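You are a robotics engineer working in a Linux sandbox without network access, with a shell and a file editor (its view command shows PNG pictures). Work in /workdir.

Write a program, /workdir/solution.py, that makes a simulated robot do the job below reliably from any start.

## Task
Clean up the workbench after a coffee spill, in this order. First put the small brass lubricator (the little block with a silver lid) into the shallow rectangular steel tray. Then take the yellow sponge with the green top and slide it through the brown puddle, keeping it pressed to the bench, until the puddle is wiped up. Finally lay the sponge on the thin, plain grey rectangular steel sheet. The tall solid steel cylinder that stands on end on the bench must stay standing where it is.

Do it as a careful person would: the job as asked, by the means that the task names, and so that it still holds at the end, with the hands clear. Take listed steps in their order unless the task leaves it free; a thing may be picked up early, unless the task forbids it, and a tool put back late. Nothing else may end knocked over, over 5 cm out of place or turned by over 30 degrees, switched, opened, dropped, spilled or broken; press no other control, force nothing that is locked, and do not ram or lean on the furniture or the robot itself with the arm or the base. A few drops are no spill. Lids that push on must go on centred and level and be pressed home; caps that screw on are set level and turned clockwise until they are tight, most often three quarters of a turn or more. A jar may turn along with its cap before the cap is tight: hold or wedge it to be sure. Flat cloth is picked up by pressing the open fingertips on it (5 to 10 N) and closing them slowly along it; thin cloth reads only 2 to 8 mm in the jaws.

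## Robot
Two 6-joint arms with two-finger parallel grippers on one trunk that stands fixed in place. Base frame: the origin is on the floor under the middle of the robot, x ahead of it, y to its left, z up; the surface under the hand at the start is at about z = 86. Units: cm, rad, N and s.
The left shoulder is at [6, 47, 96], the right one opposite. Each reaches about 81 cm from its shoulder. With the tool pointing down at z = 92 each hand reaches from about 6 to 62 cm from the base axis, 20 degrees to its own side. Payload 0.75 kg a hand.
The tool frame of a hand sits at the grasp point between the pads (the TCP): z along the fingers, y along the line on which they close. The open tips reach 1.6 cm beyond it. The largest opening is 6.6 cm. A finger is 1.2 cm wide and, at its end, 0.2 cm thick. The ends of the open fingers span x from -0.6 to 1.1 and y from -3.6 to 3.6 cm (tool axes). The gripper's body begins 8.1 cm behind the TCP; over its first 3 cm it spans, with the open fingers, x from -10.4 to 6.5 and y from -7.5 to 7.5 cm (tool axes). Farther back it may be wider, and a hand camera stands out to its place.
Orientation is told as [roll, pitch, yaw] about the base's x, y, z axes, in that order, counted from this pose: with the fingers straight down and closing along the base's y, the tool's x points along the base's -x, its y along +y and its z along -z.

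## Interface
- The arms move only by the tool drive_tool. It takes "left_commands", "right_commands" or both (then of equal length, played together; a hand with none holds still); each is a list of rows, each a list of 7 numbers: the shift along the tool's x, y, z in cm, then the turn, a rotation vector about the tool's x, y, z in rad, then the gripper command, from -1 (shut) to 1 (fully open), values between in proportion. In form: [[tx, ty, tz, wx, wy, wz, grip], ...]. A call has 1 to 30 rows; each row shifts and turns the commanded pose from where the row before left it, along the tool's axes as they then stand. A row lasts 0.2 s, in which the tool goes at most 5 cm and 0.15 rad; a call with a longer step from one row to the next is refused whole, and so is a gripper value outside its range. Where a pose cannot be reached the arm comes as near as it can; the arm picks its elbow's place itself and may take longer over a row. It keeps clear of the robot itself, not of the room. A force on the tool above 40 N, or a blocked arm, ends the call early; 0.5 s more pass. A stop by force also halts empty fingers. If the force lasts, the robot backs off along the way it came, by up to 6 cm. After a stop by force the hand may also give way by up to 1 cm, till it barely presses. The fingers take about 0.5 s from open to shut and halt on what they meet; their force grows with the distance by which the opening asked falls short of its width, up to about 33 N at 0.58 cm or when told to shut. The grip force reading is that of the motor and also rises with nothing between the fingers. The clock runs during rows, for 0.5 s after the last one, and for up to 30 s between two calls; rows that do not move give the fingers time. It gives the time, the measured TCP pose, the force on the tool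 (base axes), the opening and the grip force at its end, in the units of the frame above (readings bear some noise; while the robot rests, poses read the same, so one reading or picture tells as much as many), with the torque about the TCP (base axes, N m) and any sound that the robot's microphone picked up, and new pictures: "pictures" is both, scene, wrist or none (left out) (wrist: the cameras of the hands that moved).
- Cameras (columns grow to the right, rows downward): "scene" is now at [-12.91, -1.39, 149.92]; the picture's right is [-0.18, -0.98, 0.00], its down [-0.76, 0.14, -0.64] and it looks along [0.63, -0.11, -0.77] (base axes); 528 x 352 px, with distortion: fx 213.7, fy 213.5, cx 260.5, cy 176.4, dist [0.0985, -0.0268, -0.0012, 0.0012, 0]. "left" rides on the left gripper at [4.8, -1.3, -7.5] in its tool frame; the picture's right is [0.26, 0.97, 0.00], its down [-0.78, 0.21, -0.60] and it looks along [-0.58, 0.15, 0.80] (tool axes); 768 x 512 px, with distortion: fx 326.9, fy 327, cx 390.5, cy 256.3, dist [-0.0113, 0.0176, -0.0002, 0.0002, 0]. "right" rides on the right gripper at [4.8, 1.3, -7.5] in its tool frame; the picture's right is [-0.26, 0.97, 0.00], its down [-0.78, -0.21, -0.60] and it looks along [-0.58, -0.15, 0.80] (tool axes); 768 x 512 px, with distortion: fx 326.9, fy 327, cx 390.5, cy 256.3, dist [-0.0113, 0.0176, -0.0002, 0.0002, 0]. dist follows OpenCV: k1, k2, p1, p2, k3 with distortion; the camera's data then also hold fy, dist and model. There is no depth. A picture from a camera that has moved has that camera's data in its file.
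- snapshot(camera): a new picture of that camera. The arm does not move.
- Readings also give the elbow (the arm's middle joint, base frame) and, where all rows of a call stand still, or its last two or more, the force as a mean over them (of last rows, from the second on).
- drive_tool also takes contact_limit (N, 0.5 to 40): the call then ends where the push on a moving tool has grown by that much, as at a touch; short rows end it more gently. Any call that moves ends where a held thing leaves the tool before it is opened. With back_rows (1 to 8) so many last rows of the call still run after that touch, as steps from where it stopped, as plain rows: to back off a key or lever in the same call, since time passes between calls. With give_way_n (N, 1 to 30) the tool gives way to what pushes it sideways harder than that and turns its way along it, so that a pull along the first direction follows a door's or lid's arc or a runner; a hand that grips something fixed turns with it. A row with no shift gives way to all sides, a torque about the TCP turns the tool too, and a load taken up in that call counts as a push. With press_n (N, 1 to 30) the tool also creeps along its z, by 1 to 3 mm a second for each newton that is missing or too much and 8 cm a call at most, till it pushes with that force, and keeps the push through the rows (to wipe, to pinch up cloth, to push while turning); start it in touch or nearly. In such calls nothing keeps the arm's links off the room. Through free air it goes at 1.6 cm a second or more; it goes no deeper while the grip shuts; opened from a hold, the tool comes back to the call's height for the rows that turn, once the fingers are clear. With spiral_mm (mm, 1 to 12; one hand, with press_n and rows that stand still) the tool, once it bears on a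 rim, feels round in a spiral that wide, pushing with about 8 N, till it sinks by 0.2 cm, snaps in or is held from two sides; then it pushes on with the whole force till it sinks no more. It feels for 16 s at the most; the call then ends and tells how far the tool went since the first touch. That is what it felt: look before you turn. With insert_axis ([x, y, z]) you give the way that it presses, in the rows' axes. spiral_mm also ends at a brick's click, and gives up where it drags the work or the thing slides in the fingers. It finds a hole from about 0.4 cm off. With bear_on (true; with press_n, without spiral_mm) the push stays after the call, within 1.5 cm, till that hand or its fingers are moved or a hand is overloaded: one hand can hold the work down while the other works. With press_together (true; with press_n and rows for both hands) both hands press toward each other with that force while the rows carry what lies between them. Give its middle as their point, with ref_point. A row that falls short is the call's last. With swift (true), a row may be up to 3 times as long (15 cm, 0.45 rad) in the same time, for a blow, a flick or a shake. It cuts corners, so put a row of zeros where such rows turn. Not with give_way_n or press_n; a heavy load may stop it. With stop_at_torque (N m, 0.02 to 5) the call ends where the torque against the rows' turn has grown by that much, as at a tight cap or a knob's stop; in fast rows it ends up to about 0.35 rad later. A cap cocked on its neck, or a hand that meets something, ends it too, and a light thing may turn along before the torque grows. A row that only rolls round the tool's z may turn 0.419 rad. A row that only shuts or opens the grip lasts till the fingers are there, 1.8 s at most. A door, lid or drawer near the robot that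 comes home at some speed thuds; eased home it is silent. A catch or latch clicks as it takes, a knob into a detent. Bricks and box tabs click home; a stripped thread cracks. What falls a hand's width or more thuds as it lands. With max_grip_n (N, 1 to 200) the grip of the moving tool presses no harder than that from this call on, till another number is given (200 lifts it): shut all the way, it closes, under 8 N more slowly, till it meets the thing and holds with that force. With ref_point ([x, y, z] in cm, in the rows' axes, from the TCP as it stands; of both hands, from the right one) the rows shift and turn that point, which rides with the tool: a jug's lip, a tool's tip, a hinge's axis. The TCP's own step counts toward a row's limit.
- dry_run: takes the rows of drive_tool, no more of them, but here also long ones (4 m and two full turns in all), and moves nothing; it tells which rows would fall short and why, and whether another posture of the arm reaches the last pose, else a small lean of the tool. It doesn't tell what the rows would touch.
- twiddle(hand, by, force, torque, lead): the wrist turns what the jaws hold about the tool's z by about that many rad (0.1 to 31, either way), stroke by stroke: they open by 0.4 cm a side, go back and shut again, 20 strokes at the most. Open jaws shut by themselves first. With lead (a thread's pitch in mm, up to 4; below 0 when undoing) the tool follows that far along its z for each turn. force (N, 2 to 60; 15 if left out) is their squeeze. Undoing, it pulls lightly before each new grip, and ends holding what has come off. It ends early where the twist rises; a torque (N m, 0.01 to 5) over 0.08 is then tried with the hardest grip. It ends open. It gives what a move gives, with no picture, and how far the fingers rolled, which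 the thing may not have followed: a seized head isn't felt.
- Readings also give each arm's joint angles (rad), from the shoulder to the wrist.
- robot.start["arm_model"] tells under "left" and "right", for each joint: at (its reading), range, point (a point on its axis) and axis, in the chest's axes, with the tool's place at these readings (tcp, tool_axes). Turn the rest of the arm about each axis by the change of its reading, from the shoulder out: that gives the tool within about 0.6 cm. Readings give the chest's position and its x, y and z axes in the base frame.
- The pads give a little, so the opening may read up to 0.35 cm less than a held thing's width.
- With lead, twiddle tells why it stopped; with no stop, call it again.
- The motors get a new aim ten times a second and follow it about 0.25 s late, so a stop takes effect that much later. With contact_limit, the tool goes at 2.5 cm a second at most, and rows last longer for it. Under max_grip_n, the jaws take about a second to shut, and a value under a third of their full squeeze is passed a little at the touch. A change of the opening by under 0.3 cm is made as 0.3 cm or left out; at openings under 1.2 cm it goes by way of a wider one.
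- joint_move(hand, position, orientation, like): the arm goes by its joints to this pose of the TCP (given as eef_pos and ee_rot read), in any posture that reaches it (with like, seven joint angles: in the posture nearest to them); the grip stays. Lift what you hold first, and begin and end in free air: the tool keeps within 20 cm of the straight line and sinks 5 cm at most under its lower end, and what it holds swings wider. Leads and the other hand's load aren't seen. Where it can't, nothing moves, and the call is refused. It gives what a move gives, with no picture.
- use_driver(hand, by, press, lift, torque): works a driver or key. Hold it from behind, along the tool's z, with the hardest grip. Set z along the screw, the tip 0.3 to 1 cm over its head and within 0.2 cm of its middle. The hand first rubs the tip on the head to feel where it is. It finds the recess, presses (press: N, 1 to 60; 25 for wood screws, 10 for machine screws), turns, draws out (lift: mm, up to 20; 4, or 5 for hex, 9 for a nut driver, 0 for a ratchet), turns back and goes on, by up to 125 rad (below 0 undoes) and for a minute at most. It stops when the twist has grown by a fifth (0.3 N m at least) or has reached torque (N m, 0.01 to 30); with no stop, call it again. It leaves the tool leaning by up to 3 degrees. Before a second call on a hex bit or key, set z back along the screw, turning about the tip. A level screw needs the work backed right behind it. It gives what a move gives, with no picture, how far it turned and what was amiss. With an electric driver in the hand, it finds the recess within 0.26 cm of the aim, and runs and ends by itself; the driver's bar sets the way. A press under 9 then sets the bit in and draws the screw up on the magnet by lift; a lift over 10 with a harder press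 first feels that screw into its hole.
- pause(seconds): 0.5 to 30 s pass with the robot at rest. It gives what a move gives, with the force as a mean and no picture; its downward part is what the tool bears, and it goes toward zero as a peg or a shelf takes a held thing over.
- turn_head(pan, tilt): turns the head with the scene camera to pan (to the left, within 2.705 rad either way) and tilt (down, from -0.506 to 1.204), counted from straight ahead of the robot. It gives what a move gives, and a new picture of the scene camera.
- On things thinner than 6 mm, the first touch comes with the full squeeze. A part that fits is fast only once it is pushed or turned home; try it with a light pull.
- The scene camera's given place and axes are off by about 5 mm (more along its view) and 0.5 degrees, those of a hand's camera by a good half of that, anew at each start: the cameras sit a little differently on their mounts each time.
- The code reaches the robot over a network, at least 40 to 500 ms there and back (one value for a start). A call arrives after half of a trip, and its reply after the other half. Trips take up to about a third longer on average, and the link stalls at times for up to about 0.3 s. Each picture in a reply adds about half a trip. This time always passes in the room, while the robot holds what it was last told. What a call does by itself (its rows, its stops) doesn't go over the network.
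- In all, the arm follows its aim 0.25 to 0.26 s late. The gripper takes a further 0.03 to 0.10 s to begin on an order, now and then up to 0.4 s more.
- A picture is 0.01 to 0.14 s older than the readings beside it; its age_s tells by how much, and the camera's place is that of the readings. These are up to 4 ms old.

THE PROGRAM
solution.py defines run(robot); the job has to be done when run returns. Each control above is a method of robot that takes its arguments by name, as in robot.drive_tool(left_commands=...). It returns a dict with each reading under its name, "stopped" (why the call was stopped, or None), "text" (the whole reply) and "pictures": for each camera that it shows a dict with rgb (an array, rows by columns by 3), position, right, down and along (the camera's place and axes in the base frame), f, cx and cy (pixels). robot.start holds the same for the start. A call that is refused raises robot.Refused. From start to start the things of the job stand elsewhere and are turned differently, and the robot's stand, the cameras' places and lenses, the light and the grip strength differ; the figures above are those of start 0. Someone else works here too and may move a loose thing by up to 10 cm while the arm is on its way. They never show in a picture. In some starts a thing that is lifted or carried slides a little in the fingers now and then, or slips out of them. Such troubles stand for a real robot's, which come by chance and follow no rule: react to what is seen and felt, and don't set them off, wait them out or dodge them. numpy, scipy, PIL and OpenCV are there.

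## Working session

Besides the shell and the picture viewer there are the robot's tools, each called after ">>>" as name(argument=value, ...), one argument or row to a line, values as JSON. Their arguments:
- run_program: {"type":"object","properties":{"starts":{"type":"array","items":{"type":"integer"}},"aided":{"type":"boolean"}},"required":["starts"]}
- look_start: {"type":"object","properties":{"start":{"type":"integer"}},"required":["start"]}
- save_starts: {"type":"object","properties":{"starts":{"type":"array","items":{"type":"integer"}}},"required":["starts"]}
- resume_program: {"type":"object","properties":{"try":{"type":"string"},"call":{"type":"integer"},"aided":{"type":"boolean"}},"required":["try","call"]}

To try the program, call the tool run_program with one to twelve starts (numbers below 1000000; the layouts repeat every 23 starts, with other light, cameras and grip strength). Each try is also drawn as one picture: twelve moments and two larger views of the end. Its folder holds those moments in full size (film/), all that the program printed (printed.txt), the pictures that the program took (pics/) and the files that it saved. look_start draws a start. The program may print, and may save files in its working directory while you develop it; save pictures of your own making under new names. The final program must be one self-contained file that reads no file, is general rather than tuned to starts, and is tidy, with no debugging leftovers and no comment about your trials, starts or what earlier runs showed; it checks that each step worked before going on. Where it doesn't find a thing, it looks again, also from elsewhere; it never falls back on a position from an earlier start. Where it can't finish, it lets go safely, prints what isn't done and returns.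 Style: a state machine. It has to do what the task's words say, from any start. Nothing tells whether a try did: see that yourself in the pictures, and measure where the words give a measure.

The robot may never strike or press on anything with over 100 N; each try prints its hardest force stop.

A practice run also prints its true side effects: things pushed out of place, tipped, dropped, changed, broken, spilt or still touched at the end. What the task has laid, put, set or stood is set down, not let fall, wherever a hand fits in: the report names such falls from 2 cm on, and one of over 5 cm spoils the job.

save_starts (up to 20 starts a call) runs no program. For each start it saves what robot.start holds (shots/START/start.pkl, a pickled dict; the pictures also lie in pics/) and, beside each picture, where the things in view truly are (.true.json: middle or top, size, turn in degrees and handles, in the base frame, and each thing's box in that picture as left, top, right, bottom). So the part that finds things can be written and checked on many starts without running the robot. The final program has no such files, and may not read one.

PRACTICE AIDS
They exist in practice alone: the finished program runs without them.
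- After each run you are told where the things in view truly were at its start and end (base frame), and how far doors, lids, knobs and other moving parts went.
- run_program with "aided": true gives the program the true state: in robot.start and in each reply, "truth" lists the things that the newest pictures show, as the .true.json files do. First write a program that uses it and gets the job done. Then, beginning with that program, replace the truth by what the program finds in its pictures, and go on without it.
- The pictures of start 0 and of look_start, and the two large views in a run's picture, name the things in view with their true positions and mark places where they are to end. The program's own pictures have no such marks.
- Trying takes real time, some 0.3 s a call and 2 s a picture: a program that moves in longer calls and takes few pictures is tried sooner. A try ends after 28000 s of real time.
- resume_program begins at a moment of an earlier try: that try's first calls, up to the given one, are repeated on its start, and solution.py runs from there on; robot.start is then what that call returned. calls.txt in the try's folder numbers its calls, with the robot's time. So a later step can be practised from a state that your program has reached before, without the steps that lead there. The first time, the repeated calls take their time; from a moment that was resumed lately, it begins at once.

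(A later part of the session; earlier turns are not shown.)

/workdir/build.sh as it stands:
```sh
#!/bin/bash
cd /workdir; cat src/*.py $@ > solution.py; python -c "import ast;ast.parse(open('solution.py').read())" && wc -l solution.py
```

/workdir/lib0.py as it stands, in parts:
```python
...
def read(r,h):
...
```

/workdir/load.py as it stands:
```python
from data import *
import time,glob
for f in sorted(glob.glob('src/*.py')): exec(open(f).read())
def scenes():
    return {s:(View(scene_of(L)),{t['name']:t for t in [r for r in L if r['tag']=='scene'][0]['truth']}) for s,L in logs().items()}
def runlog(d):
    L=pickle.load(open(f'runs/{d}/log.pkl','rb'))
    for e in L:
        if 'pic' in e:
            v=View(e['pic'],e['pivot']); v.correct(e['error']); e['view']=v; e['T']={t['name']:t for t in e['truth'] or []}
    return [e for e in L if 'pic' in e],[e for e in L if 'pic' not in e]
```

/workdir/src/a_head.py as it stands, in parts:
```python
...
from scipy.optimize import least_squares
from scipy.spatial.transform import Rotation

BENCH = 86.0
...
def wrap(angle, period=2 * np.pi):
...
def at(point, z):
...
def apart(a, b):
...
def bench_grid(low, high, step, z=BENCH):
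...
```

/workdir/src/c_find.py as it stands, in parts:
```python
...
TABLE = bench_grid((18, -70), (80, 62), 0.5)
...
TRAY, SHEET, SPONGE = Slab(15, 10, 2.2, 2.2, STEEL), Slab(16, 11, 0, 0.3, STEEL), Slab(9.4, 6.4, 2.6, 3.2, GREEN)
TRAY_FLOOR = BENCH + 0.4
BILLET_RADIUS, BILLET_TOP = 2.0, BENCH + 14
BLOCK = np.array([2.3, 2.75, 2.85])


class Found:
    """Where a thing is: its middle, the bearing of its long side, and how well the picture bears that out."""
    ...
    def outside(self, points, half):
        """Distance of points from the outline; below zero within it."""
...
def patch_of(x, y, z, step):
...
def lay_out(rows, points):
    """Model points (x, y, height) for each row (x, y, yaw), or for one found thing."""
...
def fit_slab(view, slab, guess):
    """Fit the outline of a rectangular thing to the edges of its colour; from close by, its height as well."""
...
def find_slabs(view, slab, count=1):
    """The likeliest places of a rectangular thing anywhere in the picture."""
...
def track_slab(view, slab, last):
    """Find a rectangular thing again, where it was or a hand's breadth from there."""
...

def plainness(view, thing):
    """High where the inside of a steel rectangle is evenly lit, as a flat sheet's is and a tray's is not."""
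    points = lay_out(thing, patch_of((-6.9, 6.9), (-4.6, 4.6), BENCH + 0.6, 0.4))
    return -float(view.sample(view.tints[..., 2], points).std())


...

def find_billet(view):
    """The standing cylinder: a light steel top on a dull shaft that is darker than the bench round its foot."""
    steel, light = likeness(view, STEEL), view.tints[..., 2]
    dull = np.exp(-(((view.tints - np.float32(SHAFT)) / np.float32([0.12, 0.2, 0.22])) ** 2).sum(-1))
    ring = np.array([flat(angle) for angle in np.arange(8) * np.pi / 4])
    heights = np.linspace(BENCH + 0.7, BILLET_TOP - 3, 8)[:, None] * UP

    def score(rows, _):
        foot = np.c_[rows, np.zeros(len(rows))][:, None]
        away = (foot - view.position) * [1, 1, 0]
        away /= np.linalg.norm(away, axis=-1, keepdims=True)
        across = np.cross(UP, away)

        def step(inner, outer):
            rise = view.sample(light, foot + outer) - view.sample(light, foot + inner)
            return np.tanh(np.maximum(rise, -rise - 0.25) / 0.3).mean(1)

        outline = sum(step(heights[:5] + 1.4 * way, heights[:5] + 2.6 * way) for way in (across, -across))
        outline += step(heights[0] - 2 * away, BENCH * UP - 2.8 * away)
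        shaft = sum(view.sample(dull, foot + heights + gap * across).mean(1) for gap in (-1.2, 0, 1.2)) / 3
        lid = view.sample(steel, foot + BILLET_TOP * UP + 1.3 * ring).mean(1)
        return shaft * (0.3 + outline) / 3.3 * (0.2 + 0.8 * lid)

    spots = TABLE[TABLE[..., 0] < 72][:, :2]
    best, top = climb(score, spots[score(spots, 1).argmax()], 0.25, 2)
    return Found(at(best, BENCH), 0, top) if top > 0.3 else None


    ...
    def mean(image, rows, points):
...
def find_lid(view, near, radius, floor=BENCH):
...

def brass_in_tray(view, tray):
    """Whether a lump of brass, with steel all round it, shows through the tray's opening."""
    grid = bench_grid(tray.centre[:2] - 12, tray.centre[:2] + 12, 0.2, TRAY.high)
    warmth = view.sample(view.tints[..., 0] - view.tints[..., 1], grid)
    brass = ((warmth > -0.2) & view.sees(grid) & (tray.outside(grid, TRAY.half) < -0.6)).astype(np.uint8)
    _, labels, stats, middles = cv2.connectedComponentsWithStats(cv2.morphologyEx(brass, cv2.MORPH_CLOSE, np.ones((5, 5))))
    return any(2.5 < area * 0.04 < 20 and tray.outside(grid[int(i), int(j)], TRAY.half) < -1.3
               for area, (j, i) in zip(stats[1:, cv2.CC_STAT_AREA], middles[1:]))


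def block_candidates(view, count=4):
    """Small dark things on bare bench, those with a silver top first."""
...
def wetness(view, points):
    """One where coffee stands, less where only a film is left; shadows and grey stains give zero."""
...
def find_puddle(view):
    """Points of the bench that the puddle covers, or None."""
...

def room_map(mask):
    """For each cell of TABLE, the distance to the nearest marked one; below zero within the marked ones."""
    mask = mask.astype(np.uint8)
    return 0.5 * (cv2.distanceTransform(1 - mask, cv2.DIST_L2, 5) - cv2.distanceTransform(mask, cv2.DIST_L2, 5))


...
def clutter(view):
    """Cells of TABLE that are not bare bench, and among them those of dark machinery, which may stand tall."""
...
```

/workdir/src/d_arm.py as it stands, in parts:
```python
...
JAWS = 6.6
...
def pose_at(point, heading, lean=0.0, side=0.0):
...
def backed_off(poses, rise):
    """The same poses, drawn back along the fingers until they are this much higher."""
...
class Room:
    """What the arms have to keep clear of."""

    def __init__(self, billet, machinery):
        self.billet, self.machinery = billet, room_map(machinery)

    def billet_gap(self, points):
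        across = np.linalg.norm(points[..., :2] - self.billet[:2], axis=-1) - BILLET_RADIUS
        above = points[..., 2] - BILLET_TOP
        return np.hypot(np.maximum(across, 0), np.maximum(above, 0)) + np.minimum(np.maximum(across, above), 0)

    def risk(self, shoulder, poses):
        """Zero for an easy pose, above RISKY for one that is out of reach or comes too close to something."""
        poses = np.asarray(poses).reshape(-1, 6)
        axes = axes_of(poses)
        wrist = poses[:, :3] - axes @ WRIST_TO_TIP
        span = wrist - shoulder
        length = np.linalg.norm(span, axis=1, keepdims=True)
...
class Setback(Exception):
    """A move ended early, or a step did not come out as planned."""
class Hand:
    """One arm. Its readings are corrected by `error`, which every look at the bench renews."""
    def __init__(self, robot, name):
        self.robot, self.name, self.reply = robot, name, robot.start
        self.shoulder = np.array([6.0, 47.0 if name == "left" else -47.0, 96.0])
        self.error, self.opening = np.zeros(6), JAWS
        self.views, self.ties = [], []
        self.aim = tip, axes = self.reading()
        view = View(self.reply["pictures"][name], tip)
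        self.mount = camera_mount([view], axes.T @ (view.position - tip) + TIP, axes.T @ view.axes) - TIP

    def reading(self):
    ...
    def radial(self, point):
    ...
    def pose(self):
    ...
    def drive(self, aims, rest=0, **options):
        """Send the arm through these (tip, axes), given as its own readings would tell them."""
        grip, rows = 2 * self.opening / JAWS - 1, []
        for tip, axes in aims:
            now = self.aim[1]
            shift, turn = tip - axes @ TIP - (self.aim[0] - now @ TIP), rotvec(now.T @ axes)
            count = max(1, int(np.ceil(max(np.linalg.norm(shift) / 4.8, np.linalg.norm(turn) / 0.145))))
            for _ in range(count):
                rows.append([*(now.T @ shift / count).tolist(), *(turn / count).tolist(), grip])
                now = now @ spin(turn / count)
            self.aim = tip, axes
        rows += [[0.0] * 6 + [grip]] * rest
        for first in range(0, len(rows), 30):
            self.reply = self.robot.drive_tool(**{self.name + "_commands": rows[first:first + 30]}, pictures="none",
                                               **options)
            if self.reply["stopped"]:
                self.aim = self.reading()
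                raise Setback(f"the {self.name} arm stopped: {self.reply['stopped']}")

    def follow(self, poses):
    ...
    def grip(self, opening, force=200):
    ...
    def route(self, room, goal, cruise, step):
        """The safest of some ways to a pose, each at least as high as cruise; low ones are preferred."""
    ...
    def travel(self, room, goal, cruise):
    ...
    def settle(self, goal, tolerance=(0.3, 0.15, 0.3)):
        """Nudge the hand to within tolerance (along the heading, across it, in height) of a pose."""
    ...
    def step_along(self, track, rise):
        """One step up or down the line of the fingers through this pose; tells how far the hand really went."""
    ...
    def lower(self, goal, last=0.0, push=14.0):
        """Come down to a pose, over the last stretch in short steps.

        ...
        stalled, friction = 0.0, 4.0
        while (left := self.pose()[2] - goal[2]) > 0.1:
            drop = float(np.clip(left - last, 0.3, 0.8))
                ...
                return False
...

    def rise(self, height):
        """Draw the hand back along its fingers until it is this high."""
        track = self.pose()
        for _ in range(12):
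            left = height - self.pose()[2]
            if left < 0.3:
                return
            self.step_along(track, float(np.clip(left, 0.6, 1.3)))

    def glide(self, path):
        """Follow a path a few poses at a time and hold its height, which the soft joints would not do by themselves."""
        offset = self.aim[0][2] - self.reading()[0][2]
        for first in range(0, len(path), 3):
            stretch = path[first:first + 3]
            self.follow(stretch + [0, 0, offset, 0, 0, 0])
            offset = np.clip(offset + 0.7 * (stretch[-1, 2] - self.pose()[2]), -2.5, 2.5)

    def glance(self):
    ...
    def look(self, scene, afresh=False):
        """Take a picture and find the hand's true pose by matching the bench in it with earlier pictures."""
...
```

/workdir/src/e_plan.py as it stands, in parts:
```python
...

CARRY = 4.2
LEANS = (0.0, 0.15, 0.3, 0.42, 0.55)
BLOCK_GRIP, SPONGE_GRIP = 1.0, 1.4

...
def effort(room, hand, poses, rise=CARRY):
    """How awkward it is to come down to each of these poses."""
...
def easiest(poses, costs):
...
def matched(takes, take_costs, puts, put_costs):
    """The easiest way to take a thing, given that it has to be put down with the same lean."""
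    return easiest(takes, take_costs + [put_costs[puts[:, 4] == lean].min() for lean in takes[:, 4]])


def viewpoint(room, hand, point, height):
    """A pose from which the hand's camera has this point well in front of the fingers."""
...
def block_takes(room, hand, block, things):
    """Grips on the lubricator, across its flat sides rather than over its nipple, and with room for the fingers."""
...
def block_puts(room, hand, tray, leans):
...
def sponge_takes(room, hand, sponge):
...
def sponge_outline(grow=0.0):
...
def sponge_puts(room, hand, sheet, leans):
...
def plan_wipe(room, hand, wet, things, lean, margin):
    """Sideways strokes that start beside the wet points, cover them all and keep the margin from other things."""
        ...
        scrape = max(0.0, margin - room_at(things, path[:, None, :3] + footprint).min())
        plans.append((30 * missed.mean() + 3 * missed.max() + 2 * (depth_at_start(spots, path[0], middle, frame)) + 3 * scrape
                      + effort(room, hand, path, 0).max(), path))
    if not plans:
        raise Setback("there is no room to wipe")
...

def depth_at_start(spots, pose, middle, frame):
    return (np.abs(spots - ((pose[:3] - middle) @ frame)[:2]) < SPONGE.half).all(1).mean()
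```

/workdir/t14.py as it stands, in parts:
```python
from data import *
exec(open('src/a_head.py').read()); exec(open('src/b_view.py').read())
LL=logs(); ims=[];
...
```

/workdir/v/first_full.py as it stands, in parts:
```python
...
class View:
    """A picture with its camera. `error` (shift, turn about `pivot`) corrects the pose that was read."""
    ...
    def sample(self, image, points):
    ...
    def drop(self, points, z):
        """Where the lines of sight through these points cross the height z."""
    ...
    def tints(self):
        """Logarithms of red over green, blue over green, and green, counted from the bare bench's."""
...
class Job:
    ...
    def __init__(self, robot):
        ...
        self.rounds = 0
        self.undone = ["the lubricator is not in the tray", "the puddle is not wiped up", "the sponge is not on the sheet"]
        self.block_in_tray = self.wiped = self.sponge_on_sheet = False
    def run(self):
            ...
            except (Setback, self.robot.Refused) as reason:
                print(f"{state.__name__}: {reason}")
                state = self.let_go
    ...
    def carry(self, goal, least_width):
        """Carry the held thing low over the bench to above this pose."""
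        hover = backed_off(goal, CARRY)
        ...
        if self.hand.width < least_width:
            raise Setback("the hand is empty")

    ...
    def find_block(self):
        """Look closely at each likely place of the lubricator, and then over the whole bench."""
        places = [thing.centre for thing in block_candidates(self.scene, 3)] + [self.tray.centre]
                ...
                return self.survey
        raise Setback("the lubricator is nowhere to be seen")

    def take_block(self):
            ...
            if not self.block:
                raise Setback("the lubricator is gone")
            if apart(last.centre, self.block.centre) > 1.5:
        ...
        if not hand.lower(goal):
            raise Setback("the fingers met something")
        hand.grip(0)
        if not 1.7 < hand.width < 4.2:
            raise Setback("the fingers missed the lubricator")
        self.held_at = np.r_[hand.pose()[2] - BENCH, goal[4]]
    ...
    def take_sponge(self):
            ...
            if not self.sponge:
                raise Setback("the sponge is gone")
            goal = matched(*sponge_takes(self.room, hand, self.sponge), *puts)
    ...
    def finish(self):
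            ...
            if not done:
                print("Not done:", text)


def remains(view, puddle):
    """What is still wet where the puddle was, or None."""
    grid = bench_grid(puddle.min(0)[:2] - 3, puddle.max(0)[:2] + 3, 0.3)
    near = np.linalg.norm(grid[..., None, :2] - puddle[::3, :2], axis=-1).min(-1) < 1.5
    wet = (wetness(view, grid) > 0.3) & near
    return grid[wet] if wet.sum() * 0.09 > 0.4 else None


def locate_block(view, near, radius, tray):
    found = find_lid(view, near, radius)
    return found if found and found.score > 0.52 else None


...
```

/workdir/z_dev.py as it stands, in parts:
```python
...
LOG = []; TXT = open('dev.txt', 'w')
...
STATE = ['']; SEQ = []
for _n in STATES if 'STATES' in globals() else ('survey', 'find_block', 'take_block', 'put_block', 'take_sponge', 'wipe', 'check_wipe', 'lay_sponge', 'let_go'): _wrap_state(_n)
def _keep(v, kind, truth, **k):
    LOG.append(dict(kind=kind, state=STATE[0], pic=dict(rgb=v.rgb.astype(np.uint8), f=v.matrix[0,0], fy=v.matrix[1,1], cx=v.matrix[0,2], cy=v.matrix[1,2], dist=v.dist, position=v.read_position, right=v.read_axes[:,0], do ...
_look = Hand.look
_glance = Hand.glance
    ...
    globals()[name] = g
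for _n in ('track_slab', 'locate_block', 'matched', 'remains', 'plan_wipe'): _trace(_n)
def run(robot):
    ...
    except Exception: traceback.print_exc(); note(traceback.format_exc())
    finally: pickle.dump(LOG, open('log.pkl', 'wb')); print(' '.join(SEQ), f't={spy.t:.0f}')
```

View /workdir/v/m1.png

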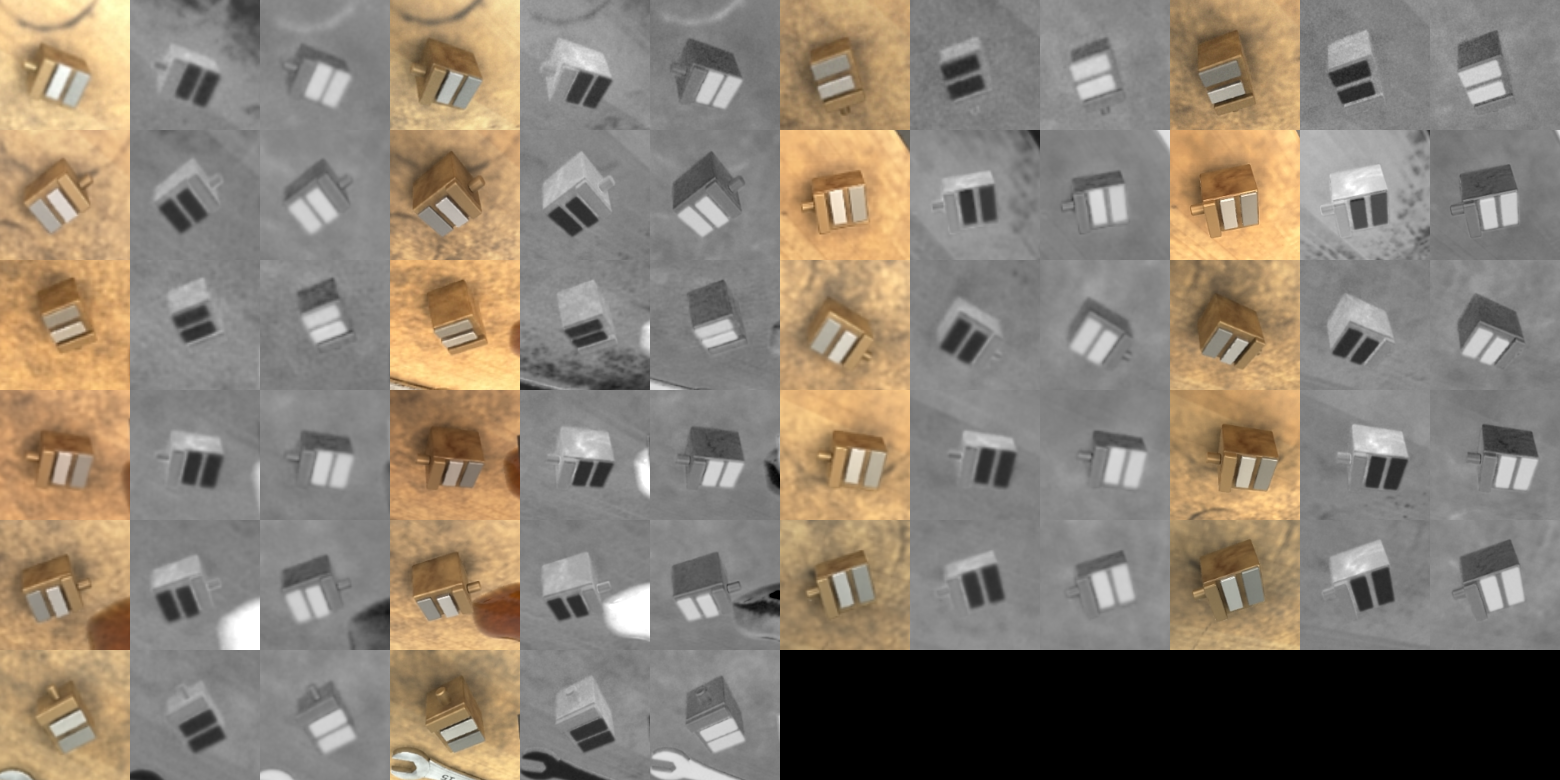

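```bash
cd /workdir
python - <<'EOF'
import re
def sub(f,a,b,n=1):
    s=open(f).read(); assert a in s,(f,a); open(f,'w').write(s.replace(a,b,n))
c='src/c_find.py'
s=open(c).read()
i,j=s.index('def plainness'),s.index('def find_billet')
s=s[:i]+'''def moved_slab(view, slab, last):
    """The place of a partly hidden thing: the known one, unless it clearly shows somewhere else."""
    found = track_slab(view, slab, last)
    return found if found and found.score > 0.55 and apart(found.centre, last.centre) > 2 else last


def find_steel(view):
    """The tray and the sheet, each or None. The sheet is evenly lit, while the tray's walls shade its inside."""
    inside = patch_of((-6.9, 6.9), (-4.6, 4.6), BENCH + 0.6, 0.4)
    trays, sheets = [], []
    for thing in find_slabs(view, SHEET, 3):
        if view.sample(view.tints[..., 2], lay_out(thing, inside)).std() < 0.06:
            sheets.append(thing)
        else:
            trays.append(fit_slab(view, TRAY, thing))
    return [max((thing for thing in kind if thing.score > 0.4), key=lambda thing: thing.score, default=None)
            for kind in (trays, sheets)]


'''+s[j:]
s=s.replace("BLOCK = np.array([2.3, 2.75, 2.85])\n","")
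s=s.replace('''def room_map(mask):''','''def remains(view, puddle):
    """What is still wet where the puddle was, or None."""
    grid = bench_grid(puddle.min(0)[:2] - 3, puddle.max(0)[:2] + 3, 0.3)
    wet = (wetness(view, grid) > 0.3) & within(grid, puddle, 1.5)
    return grid[wet] if wet.sum() * 0.09 > 0.4 else None


def within(grid, points, radius):
    return cKDTree(np.reshape(points, (-1, 3))[:, :2]).query(grid[..., :2])[0] < radius


def room_map(mask):''')
open(c,'w').write(s)
sub('src/a_head.py','from scipy.spatial.transform','from scipy.spatial import cKDTree\nfrom scipy.spatial.transform')
d='src/d_arm.py'
sub(d,'''    """What the arms have to keep clear of."""

    def __init__(self, billet, machinery):
        self.billet, self.machinery = billet, room_map(machinery)

    def billet_gap(self, points):
        across = np.linalg.norm(points[..., :2] - self.billet[:2], axis=-1) - BILLET_RADIUS
        above = points[..., 2] - BILLET_TOP
''','''    """What the arms have to keep clear of. Until the cylinder is found, it may stand anywhere."""

    def __init__(self, billet=None, machinery=np.zeros(TABLE.shape[:2])):
        self.billet, self.machinery = billet, room_map(machinery)

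    def billet_gap(self, points):
        above = points[..., 2] - BILLET_TOP
        if self.billet is None:
            return above + 2
        across = np.linalg.norm(points[..., :2] - self.billet.centre[:2], axis=-1) - BILLET_RADIUS
''')
sub(d,'''            if self.reply["stopped"]:
                self.aim = self.reading()
                raise Setback(f"the {self.name} arm stopped: {self.reply['stopped']}")
''','''            trouble = self.reply["stopped"] or ("out of reach" if "out of reach" in self.reply["text"] else None)
            if trouble:
                self.aim = self.reading()
                raise Setback(f"the {self.name} arm stopped: {trouble}")
''')
sub(d,"while (left := self.pose()[2] - goal[2]) > 0.1:","while (left := self.pose()[2] - goal[2]) > 0.2:")
sub(d,'''    def rise(self, height):
        """Draw the hand back along its fingers until it is this high."""
        track = self.pose()
        for _ in range(12):
            left = height - self.pose()[2]
            if left < 0.3:
                return
            self.step_along(track, float(np.clip(left, 0.6, 1.3)))
''','''    def rise(self, height, step=1.3):
        """Draw the hand back along its fingers until it is this high."""
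        track = self.pose()
        for _ in range(int(14 / step)):
            left = height - self.pose()[2]
            if left < 0.4:
                return
            self.step_along(track, float(np.clip(left, 0.5, step)))
''')
sub(d,'''        offset = self.aim[0][2] - self.reading()[0][2]
        for first in range(0, len(path), 3):
            stretch = path[first:first + 3]
''','''        offset = min(self.aim[0][2] - self.reading()[0][2], 0.3)
        for first in range(0, len(path), 3):
            stretch = path[first:first + 3]
''')
e='src/e_plan.py'
sub(e,"BLOCK_GRIP, SPONGE_GRIP = 1.0, 1.4","BLOCK_GRIP, SPONGE_GRIP = 1.0, 1.6")
sub(e,"CARRY = 4.2","CARRY = 4.0")
sub(e,'''        plans.append((30 * missed.mean() + 3 * missed.max() + 2 * (depth_at_start(spots, path[0], middle, frame)) + 3 * scrape
                      + effort(room, hand, path, 0).max(), path))
''','''        landed_on = (Found(path[0, :3], heading, 0).outside(wet, SPONGE.half) < 0).mean()
        cost = 30 * missed.mean() + 3 * missed.max() + 2 * landed_on + 3 * scrape + effort(room, hand, path, 0).max()
        plans.append((cost, path))
''')
s=open(e).read(); s=s[:s.index('\n\ndef depth_at_start')]; open(e,'w').write(s)
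EOF
cat > src/f_job.py <<'EOF'


# ---------------------------------------------------------------- the job

class Job:
    """The state machine. Each state is a method that does one step, checks it and returns the next state."""

    MOST_STATES, MOST_SETBACKS, MOST_ROUNDS = 90, 10, 5
    HEAD_POSES = ((0.0, 0.85), (0.3, 0.75), (-0.3, 0.75), (0.0, 1.05))

    def __init__(self, robot):
        self.robot = robot
        self.hands = [Hand(robot, "left"), Hand(robot, "right")]
        self.hand, self.room = self.hands[0], Room()
        self.scene = self.things = None
        self.tray = self.sheet = self.billet = self.sponge = self.block = self.puddle = self.wet = None
        self.taken_at = None
        self.rounds = self.retries = 0
        self.block_in_tray = self.wiped = self.sponge_on_sheet = False

    def run(self):
        state, setbacks = self.survey, 0
        for _ in range(self.MOST_STATES):
            try:
                state = state()
            except (Setback, self.robot.Refused) as reason:
                print(f"{state.__name__}: {reason}")
                setbacks += 1
                state = self.after_setback(state) if setbacks <= self.MOST_SETBACKS else None
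            if state is None:
                break
        self.finish()

    def after_setback(self, state):
        """With the thing still in the hand, try the step again and then put the thing back; else start afresh."""
        if not self.holding() or state in (self.put_back, self.let_go):
            return self.let_go
        self.retries += 1
        return state if self.retries <= 2 else self.put_back

    def finish(self):
        for step in (self.let_go, self.park):
            try:
                step()
            except (Setback, self.robot.Refused) as reason:
                print(f"{step.__name__}: {reason}")
        for done, text in ((self.block_in_tray, "the lubricator is not in the tray"),
                           (self.wiped, "the puddle is not wiped up"),
                           (self.sponge_on_sheet, "the sponge is not on the sheet")):
            if not done:
                print("Not done:", text)

    # ------------------------------------------------------------ helpers

    def holding(self):
        return self.taken_at is not None and self.hand.width > 1.5

    def nearest_hand(self, *points):
        return min(self.hands, key=lambda hand: max(apart(hand.shoulder, point) for point in points))

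    def park(self):
        for hand in self.hands:
            rest = pose_at([32, hand.shoulder[1], BENCH + 25.5], 0)
            if np.linalg.norm(hand.pose()[:3] - rest[:3]) > 3:
                hand.travel(self.room, rest, BENCH + 8)

    def head_view(self, pan, tilt):
        return View(self.robot.turn_head(pan=pan, tilt=tilt)["pictures"]["scene"])

    def look_at(self, point, height):
        self.hand.travel(self.room, viewpoint(self.room, self.hand, point, height), BENCH + 8)
        return self.hand.look(self.scene, afresh=True)

    def overviews(self):
        """The head's picture of the bench; then, for as long as more are asked for, others from head and hands."""
        yield self.scene
        for pan, tilt in self.HEAD_POSES[1:]:
            yield self.head_view(pan, tilt)
        for x, y in itertools.product((38, 52), (25, 5, -25)):
            self.hand = self.nearest_hand((x, y))
            self.hand.travel(self.room, pose_at([x - 16, y, BENCH + 22], self.hand.radial((x, y, 0)), 0.5), BENCH + 20)
            yield self.hand.look(self.scene, afresh=True)
            self.park()

    def tray_holds_block(self, view):
        self.block_in_tray = brass_in_tray(view, track_slab(view, TRAY, self.tray) or self.tray)
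        return self.block_in_tray

    def sight_block(self):
        """Look at the lubricator again; tells how far it is from where it was thought to be."""
        last, found = self.block, find_block(self.hand.look(self.scene), self.block.centre, 12)
        if not found:
            raise Setback("the lubricator is gone")
        self.block = found
        return pose_at(found.centre - last.centre, wrap(found.yaw - last.yaw, np.pi / 2))

    def sight_sponge(self, view):
        """The same for the sponge, whose known height also tells the hand's own."""
        last, found = self.sponge, track_slab(view, SPONGE, self.sponge)
        if not found:
            raise Setback("the sponge is gone")
        self.hand.error[2] += np.clip(SPONGE.high - found.centre[2], -1.2, 1.2)
        self.sponge = Found(at(found.centre, SPONGE.high), found.yaw, found.score)
        return pose_at(at(found.centre - last.centre, 0), wrap(found.yaw - last.yaw, np.pi))

    def grasp(self, goal, force, least, most):
        if not self.hand.lower(goal):
            raise Setback("the fingers met something")
        self.hand.grip(0, force)
        if not least < self.hand.width < most:
            raise Setback("the fingers missed")
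        self.taken_at, self.retries = self.hand.pose(), 0

    def on_floor(self, poses, floor):
        """These poses at the height at which the held thing rests on this floor."""
        poses = np.array(poses)
        poses[..., 2] = floor + self.taken_at[2] - BENCH
        return poses

    def carry(self, goal):
        """Carry the held thing low over the bench to above this pose."""
        hover = backed_off(goal, BENCH + CARRY - goal[2] + self.taken_at[2] - BENCH)
        self.hand.rise(hover[2])
        self.hand.glide(self.hand.route(self.room, hover, hover[2] - 0.5, 2.0))
        self.hand.settle(hover)
        if not self.holding():
            raise Setback("the hand is empty")

    def release(self, opening):
        """Open the fingers and draw them off slowly, so that they take nothing along."""
        self.taken_at = None
        self.hand.grip(min(opening, JAWS))
        self.hand.rise(BENCH + 4.2, 0.55)
        self.hand.rise(BENCH + 6)
        self.hand.opening = JAWS

    # ------------------------------------------------------------ states

    def survey(self):
        """With both arms out of the way, find everything and see what is left to do."""
        self.park()
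        scene = self.scene = self.head_view(*self.HEAD_POSES[0])
        self.tray = self.tray and moved_slab(scene, TRAY, self.tray)
        self.sheet = self.sheet and moved_slab(scene, SHEET, self.sheet)
        self.sponge = None
        for view in self.overviews():
            if not (self.tray and self.sheet):
                tray, sheet = find_steel(view)
                self.tray, self.sheet = self.tray or tray, self.sheet or sheet
            self.billet = self.billet or find_billet(view)
            self.sponge = self.sponge or next(iter(find_slabs(view, SPONGE)), None)
            if self.puddle is None:
                self.puddle = self.wet = find_puddle(view)
            if self.tray and self.sheet and self.billet and self.sponge and self.puddle is not None:
                break
        else:
            print("Not everything that the job needs is in sight.")
            return None
        self.park()
        odd, dark = clutter(scene)
        self.room = Room(self.billet, dark & (self.tray.outside(TABLE, TRAY.half) > 2.5) & (TABLE[..., 0] > 35))
        off_sponge = np.minimum(*(self.sponge.outside(scene.drop(TABLE, z), SPONGE.half) for z in (BENCH, SPONGE.high)))
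        self.things = odd & (off_sponge > 1.2) & ~within(TABLE, self.puddle, 1.2)
        return self.review if self.block_in_tray else self.seek_block

    def review(self):
        self.sponge_on_sheet = self.sheet.outside(lay_out(self.sponge, sponge_outline(-0.5)), SHEET.half).max() < 1
        if self.sponge_on_sheet:
            self.wet = remains(self.scene, self.puddle)
            self.wiped = self.wet is None
        finished = self.sponge_on_sheet and (self.wiped or self.rounds >= self.MOST_ROUNDS)
        return None if finished else self.seek_sponge

    def seek_block(self):
        """Look closely at each likely place of the lubricator, and then over the whole bench."""
        places = [thing.centre for thing in block_candidates(self.scene, 3)] + [self.tray.centre]
        places += [np.array([x, y, BENCH]) for y in (-15, 5, -35) for x in (33, 50)]
        self.hand = self.nearest_hand(self.tray.centre)
        for place in places:
            try:
                view = self.look_at(place, 17)
            except Setback as reason:
                print(reason)
                continue
            self.block = find_block(view, place, 14)
            if self.block:
                return self.take_block
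            if place is self.tray.centre and self.tray_holds_block(view):
                return self.survey
        raise Setback("the lubricator is nowhere to be seen")

    def take_block(self):
        hand, room = self.hand, self.room
        puts = block_puts(room, hand, self.tray, LEANS)
        for rise in (8, 3.2):
            things = room_map(self.things & ~within(TABLE, self.block.centre + [1, 0, 0], 3.2))
            goal = matched(*block_takes(room, hand, self.block, things), *puts)
            hand.opening = 4.8 + 1.2 * abs(np.sin(goal[3] - self.block.yaw))
            hand.travel(room, backed_off(goal, rise), BENCH + 4.2)
            hand.settle(backed_off(goal, rise))
            change = self.sight_block()
            if np.hypot(*change[:2]) > 1.5:
                return self.take_block
        hand.settle(backed_off(goal + change, 3.2))
        self.grasp(goal + change, 200, 1.7, 4.2)
        return self.put_block

    def put_block(self):
        hand = self.hand
        goal = self.on_floor(easiest(*block_puts(self.room, hand, self.tray, self.taken_at[4:5])), TRAY_FLOOR)
        self.carry(goal)
        last = self.tray
        self.tray = track_slab(hand.glance(), TRAY, last) or moved_slab(self.head_view(*self.HEAD_POSES[0]), TRAY, last)
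        if self.tray.outside(goal[:3], TRAY.half) > -3.3:
            return self.put_block
        hand.lower(backed_off(goal, -0.8), last=1.7, push=4)
        self.release(hand.width + 1.6)
        hand.travel(self.room, viewpoint(self.room, hand, self.tray.centre, 12), BENCH + 8)
        self.tray_holds_block(hand.glance())
        return self.survey

    def seek_sponge(self):
        self.hand = self.nearest_hand(self.sponge.centre, self.puddle.mean(0), self.sheet.centre)
        self.sponge_on_sheet = False
        self.sight_sponge(self.look_at(self.sponge.centre, 17))
        return self.take_sponge

    def take_sponge(self):
        hand, room = self.hand, self.room
        puts = sponge_puts(room, hand, self.sheet, LEANS[2:])
        for rise in (9, 2.7):
            goal = matched(*sponge_takes(room, hand, self.sponge), *puts)
            hand.travel(room, backed_off(goal, rise), BENCH + 4.3)
            hand.settle(backed_off(goal, rise))
            change = self.sight_sponge(hand.look(self.scene))
            if np.hypot(*change[:2]) > 1.5:
                return self.take_sponge
        hand.settle(backed_off(goal + change, 2.7), (0.3, 0.05, 0.5))
        self.grasp(goal + change, 9, 2, 6.1)
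        return self.lay_sponge if self.wiped else self.wipe

    def wipe(self):
        """Set the sponge down beside what is wet, press it on the bench and slide it to and fro."""
        hand = self.hand
        margin, depth = 0.8 - 0.5 * self.rounds, min(0.9 + 0.15 * self.rounds, self.taken_at[2] - BENCH - 0.3)
        path = self.on_floor(plan_wipe(self.room, hand, self.wet, room_map(self.things), self.taken_at[4], margin), BENCH)
        self.carry(path[0])
        hand.lower(backed_off(path[0], -depth), last=depth + 0.7, push=6 + self.rounds)
        path[:, 2] = hand.pose()[2]
        hand.glide(path[1:])
        self.rounds += 1
        return self.check_wipe

    def sheet_pose(self):
        return self.on_floor(easiest(*sponge_puts(self.room, self.hand, self.sheet, self.taken_at[4:5])), SHEET.high)

    def check_wipe(self):
        self.carry(self.sheet_pose())
        view = self.head_view(*self.HEAD_POSES[0])
        self.sheet = moved_slab(view, SHEET, self.sheet)
        self.wet = remains(view, self.puddle)
        self.wiped = self.wet is None
        return self.lay_sponge if self.wiped or self.rounds >= self.MOST_ROUNDS else self.wipe

    def lay_sponge(self):
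        goal = self.sheet_pose()
        self.carry(goal)
        self.hand.lower(goal, last=1.2, push=5)
        self.release(JAWS)
        return self.survey

    def put_back(self):
        """Bring the held thing back over the place where it was taken."""
        self.carry(self.taken_at)
        return self.let_go

    def let_go(self):
        """Set down whatever is still held, open the fingers and draw back."""
        if self.holding():
            now = self.hand.pose()
            self.hand.lower(backed_off(now, self.taken_at[2] - now[2]), last=3.0, push=7)
        self.release(JAWS)
        return self.survey


def run(robot):
    Job(robot).run()
EOF
python - <<'EOF'
def sub(f,a,b,n=1):
    s=open(f).read(); assert a in s,(f,a); open(f,'w').write(s.replace(a,b,n))
sub('src/c_find.py','def brass_in_tray','''def find_block(view, near, radius):
    found = find_lid(view, near, radius)
    return found if found and found.score > 0.52 else None


def brass_in_tray''')
sub('src/e_plan.py','puts[:, 4] == lean','np.isclose(puts[:, 4], lean)')
z='z_dev.py'
sub(z,"('survey', 'find_block', 'take_block', 'put_block', 'take_sponge', 'wipe', 'check_wipe', 'lay_sponge', 'let_go')","('survey', 'review', 'seek_block', 'take_block', 'put_block', 'seek_sponge', 'take_sponge', 'wipe', 'check_wipe', 'lay_sponge', 'put_back', 'let_go')")
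sub(z,"'locate_block'","'find_block'")
sub(z,"_look = Hand.look","""_drive = Hand.drive
MOVES = []
def drive(self, aims, *a, **k):
    before = self.reading()[0], self.aim[0]
    try: return _drive(self, aims, *a, **k)
    finally: MOVES.append((self.name, STATE[0], len(aims), *before, self.reading()[0], self.aim[0], self.pose(), self.reply[self.name + '_wrist_force'], self.width))
Hand.drive = drive
_look = Hand.look""")
sub(z,"finally: pickle.dump(LOG, open('log.pkl', 'wb'));","finally: pickle.dump(LOG, open('log.pkl', 'wb')); pickle.dump(MOVES, open('moves.pkl', 'wb'));")
EOF
./build.sh z_dev.py; cat > t28.py <<'EOF'
exec(open('load.py').read())
for k,(v,T) in scenes().items():
    t,s=find_steel(v); print(k, [ (apart(a.centre,T[n]['centre']).__round__(1),round(a.score,2)) if a else None for a,n in ((t,'steel parts tray'),(s,'steel tender panel'))],end='; ')
class H: pass
import glob
worst=[]
for f in glob.glob('shots/*/start.pkl'):
    st=pickle.load(open(f,'rb'))
    class R: start=st
    for n in ('left','right'):
        h=Hand(R,n); p=h.route(Room(),pose_at([32,h.shoulder[1],BENCH+25.5],0),BENCH+8,3.5)
        worst.append((Room().risk(h.shoulder,p).max(),Room().risk(h.shoulder,h.pose())[0],p[:,2].min(),p[:,2].max()))
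print(np.array(sorted(worst)[-6:]).round(1))
EOF
python t28.py
```

```text
1213 solution.py
0 [(0.6, 0.83), (0.6, 0.89)]; 1 [(0.9, 0.83), (1.1, 0.95)]; 2 [(0.8, 0.79), (1.5, 0.89)]; 3 [(1.3, 0.75), (0.9, 0.93)]; 4 [(1.3, 0.8), (1.5, 0.84)]; 5 [(0.5, 0.84), (0.5, 0.94)]; 6 [(1.2, 0.83), (2.1, 0.88)]; 7 [(1.7, 0.81), (0.9, 0.92)]; 8 [(1.7, 0.81), (1.9, 0.84)]; 9 [(0.8, 0.89), (0.5, 0.89)]; 10 [(0.7, 0.87), (0.6, 0.81)]; 11 [(1.0, 0.65), (0.9, 0.93)]; 12 [(0.6, 0.69), (0.9, 0.9)]; 13 [(0.9, 0.8), (0.6, 0.84)]; 14 [(1.6, 0.78), (1.6, 0.93)]; 15 [(1.0, 0.71), (0.5, 0.84)]; 16 [(0.3, 0.63), (0.9, 0.84)]; 17 [(0.2, 0.79), (0.7, 0.92)]; 18 [(0.9, 0.85), (0.4, 0.91)]; 19 [(1.5, 0.56), (0.2, 0.92)]; 20 [(0.4, 0.88), (0.8, 0.87)]; 21 [(0.1, 0.83), (0.9, 0.84)]; 22 [(0.7, 0.69), (1.3, 0.92)]; [[  0.    0.  104.6 111.5]
 [  0.    0.1 108.9 111.5]
 [  0.    0.1 108.6 111.5]
 [  0.    0.1 109.1 111.5]
 [  0.    0.4 105.5 111.5]
 [  0.    2.2 105.5 111.5]]
```

```bash
cd /workdir && sed -i 's/hover = backed_off(goal, BENCH + CARRY - goal\[2\] + self.taken_at\[2\] - BENCH)/hover = backed_off(goal, self.taken_at[2] + CARRY - goal[2])/' src/f_job.py && ./build.sh z_dev.py
```

```text
1213 solution.py
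```

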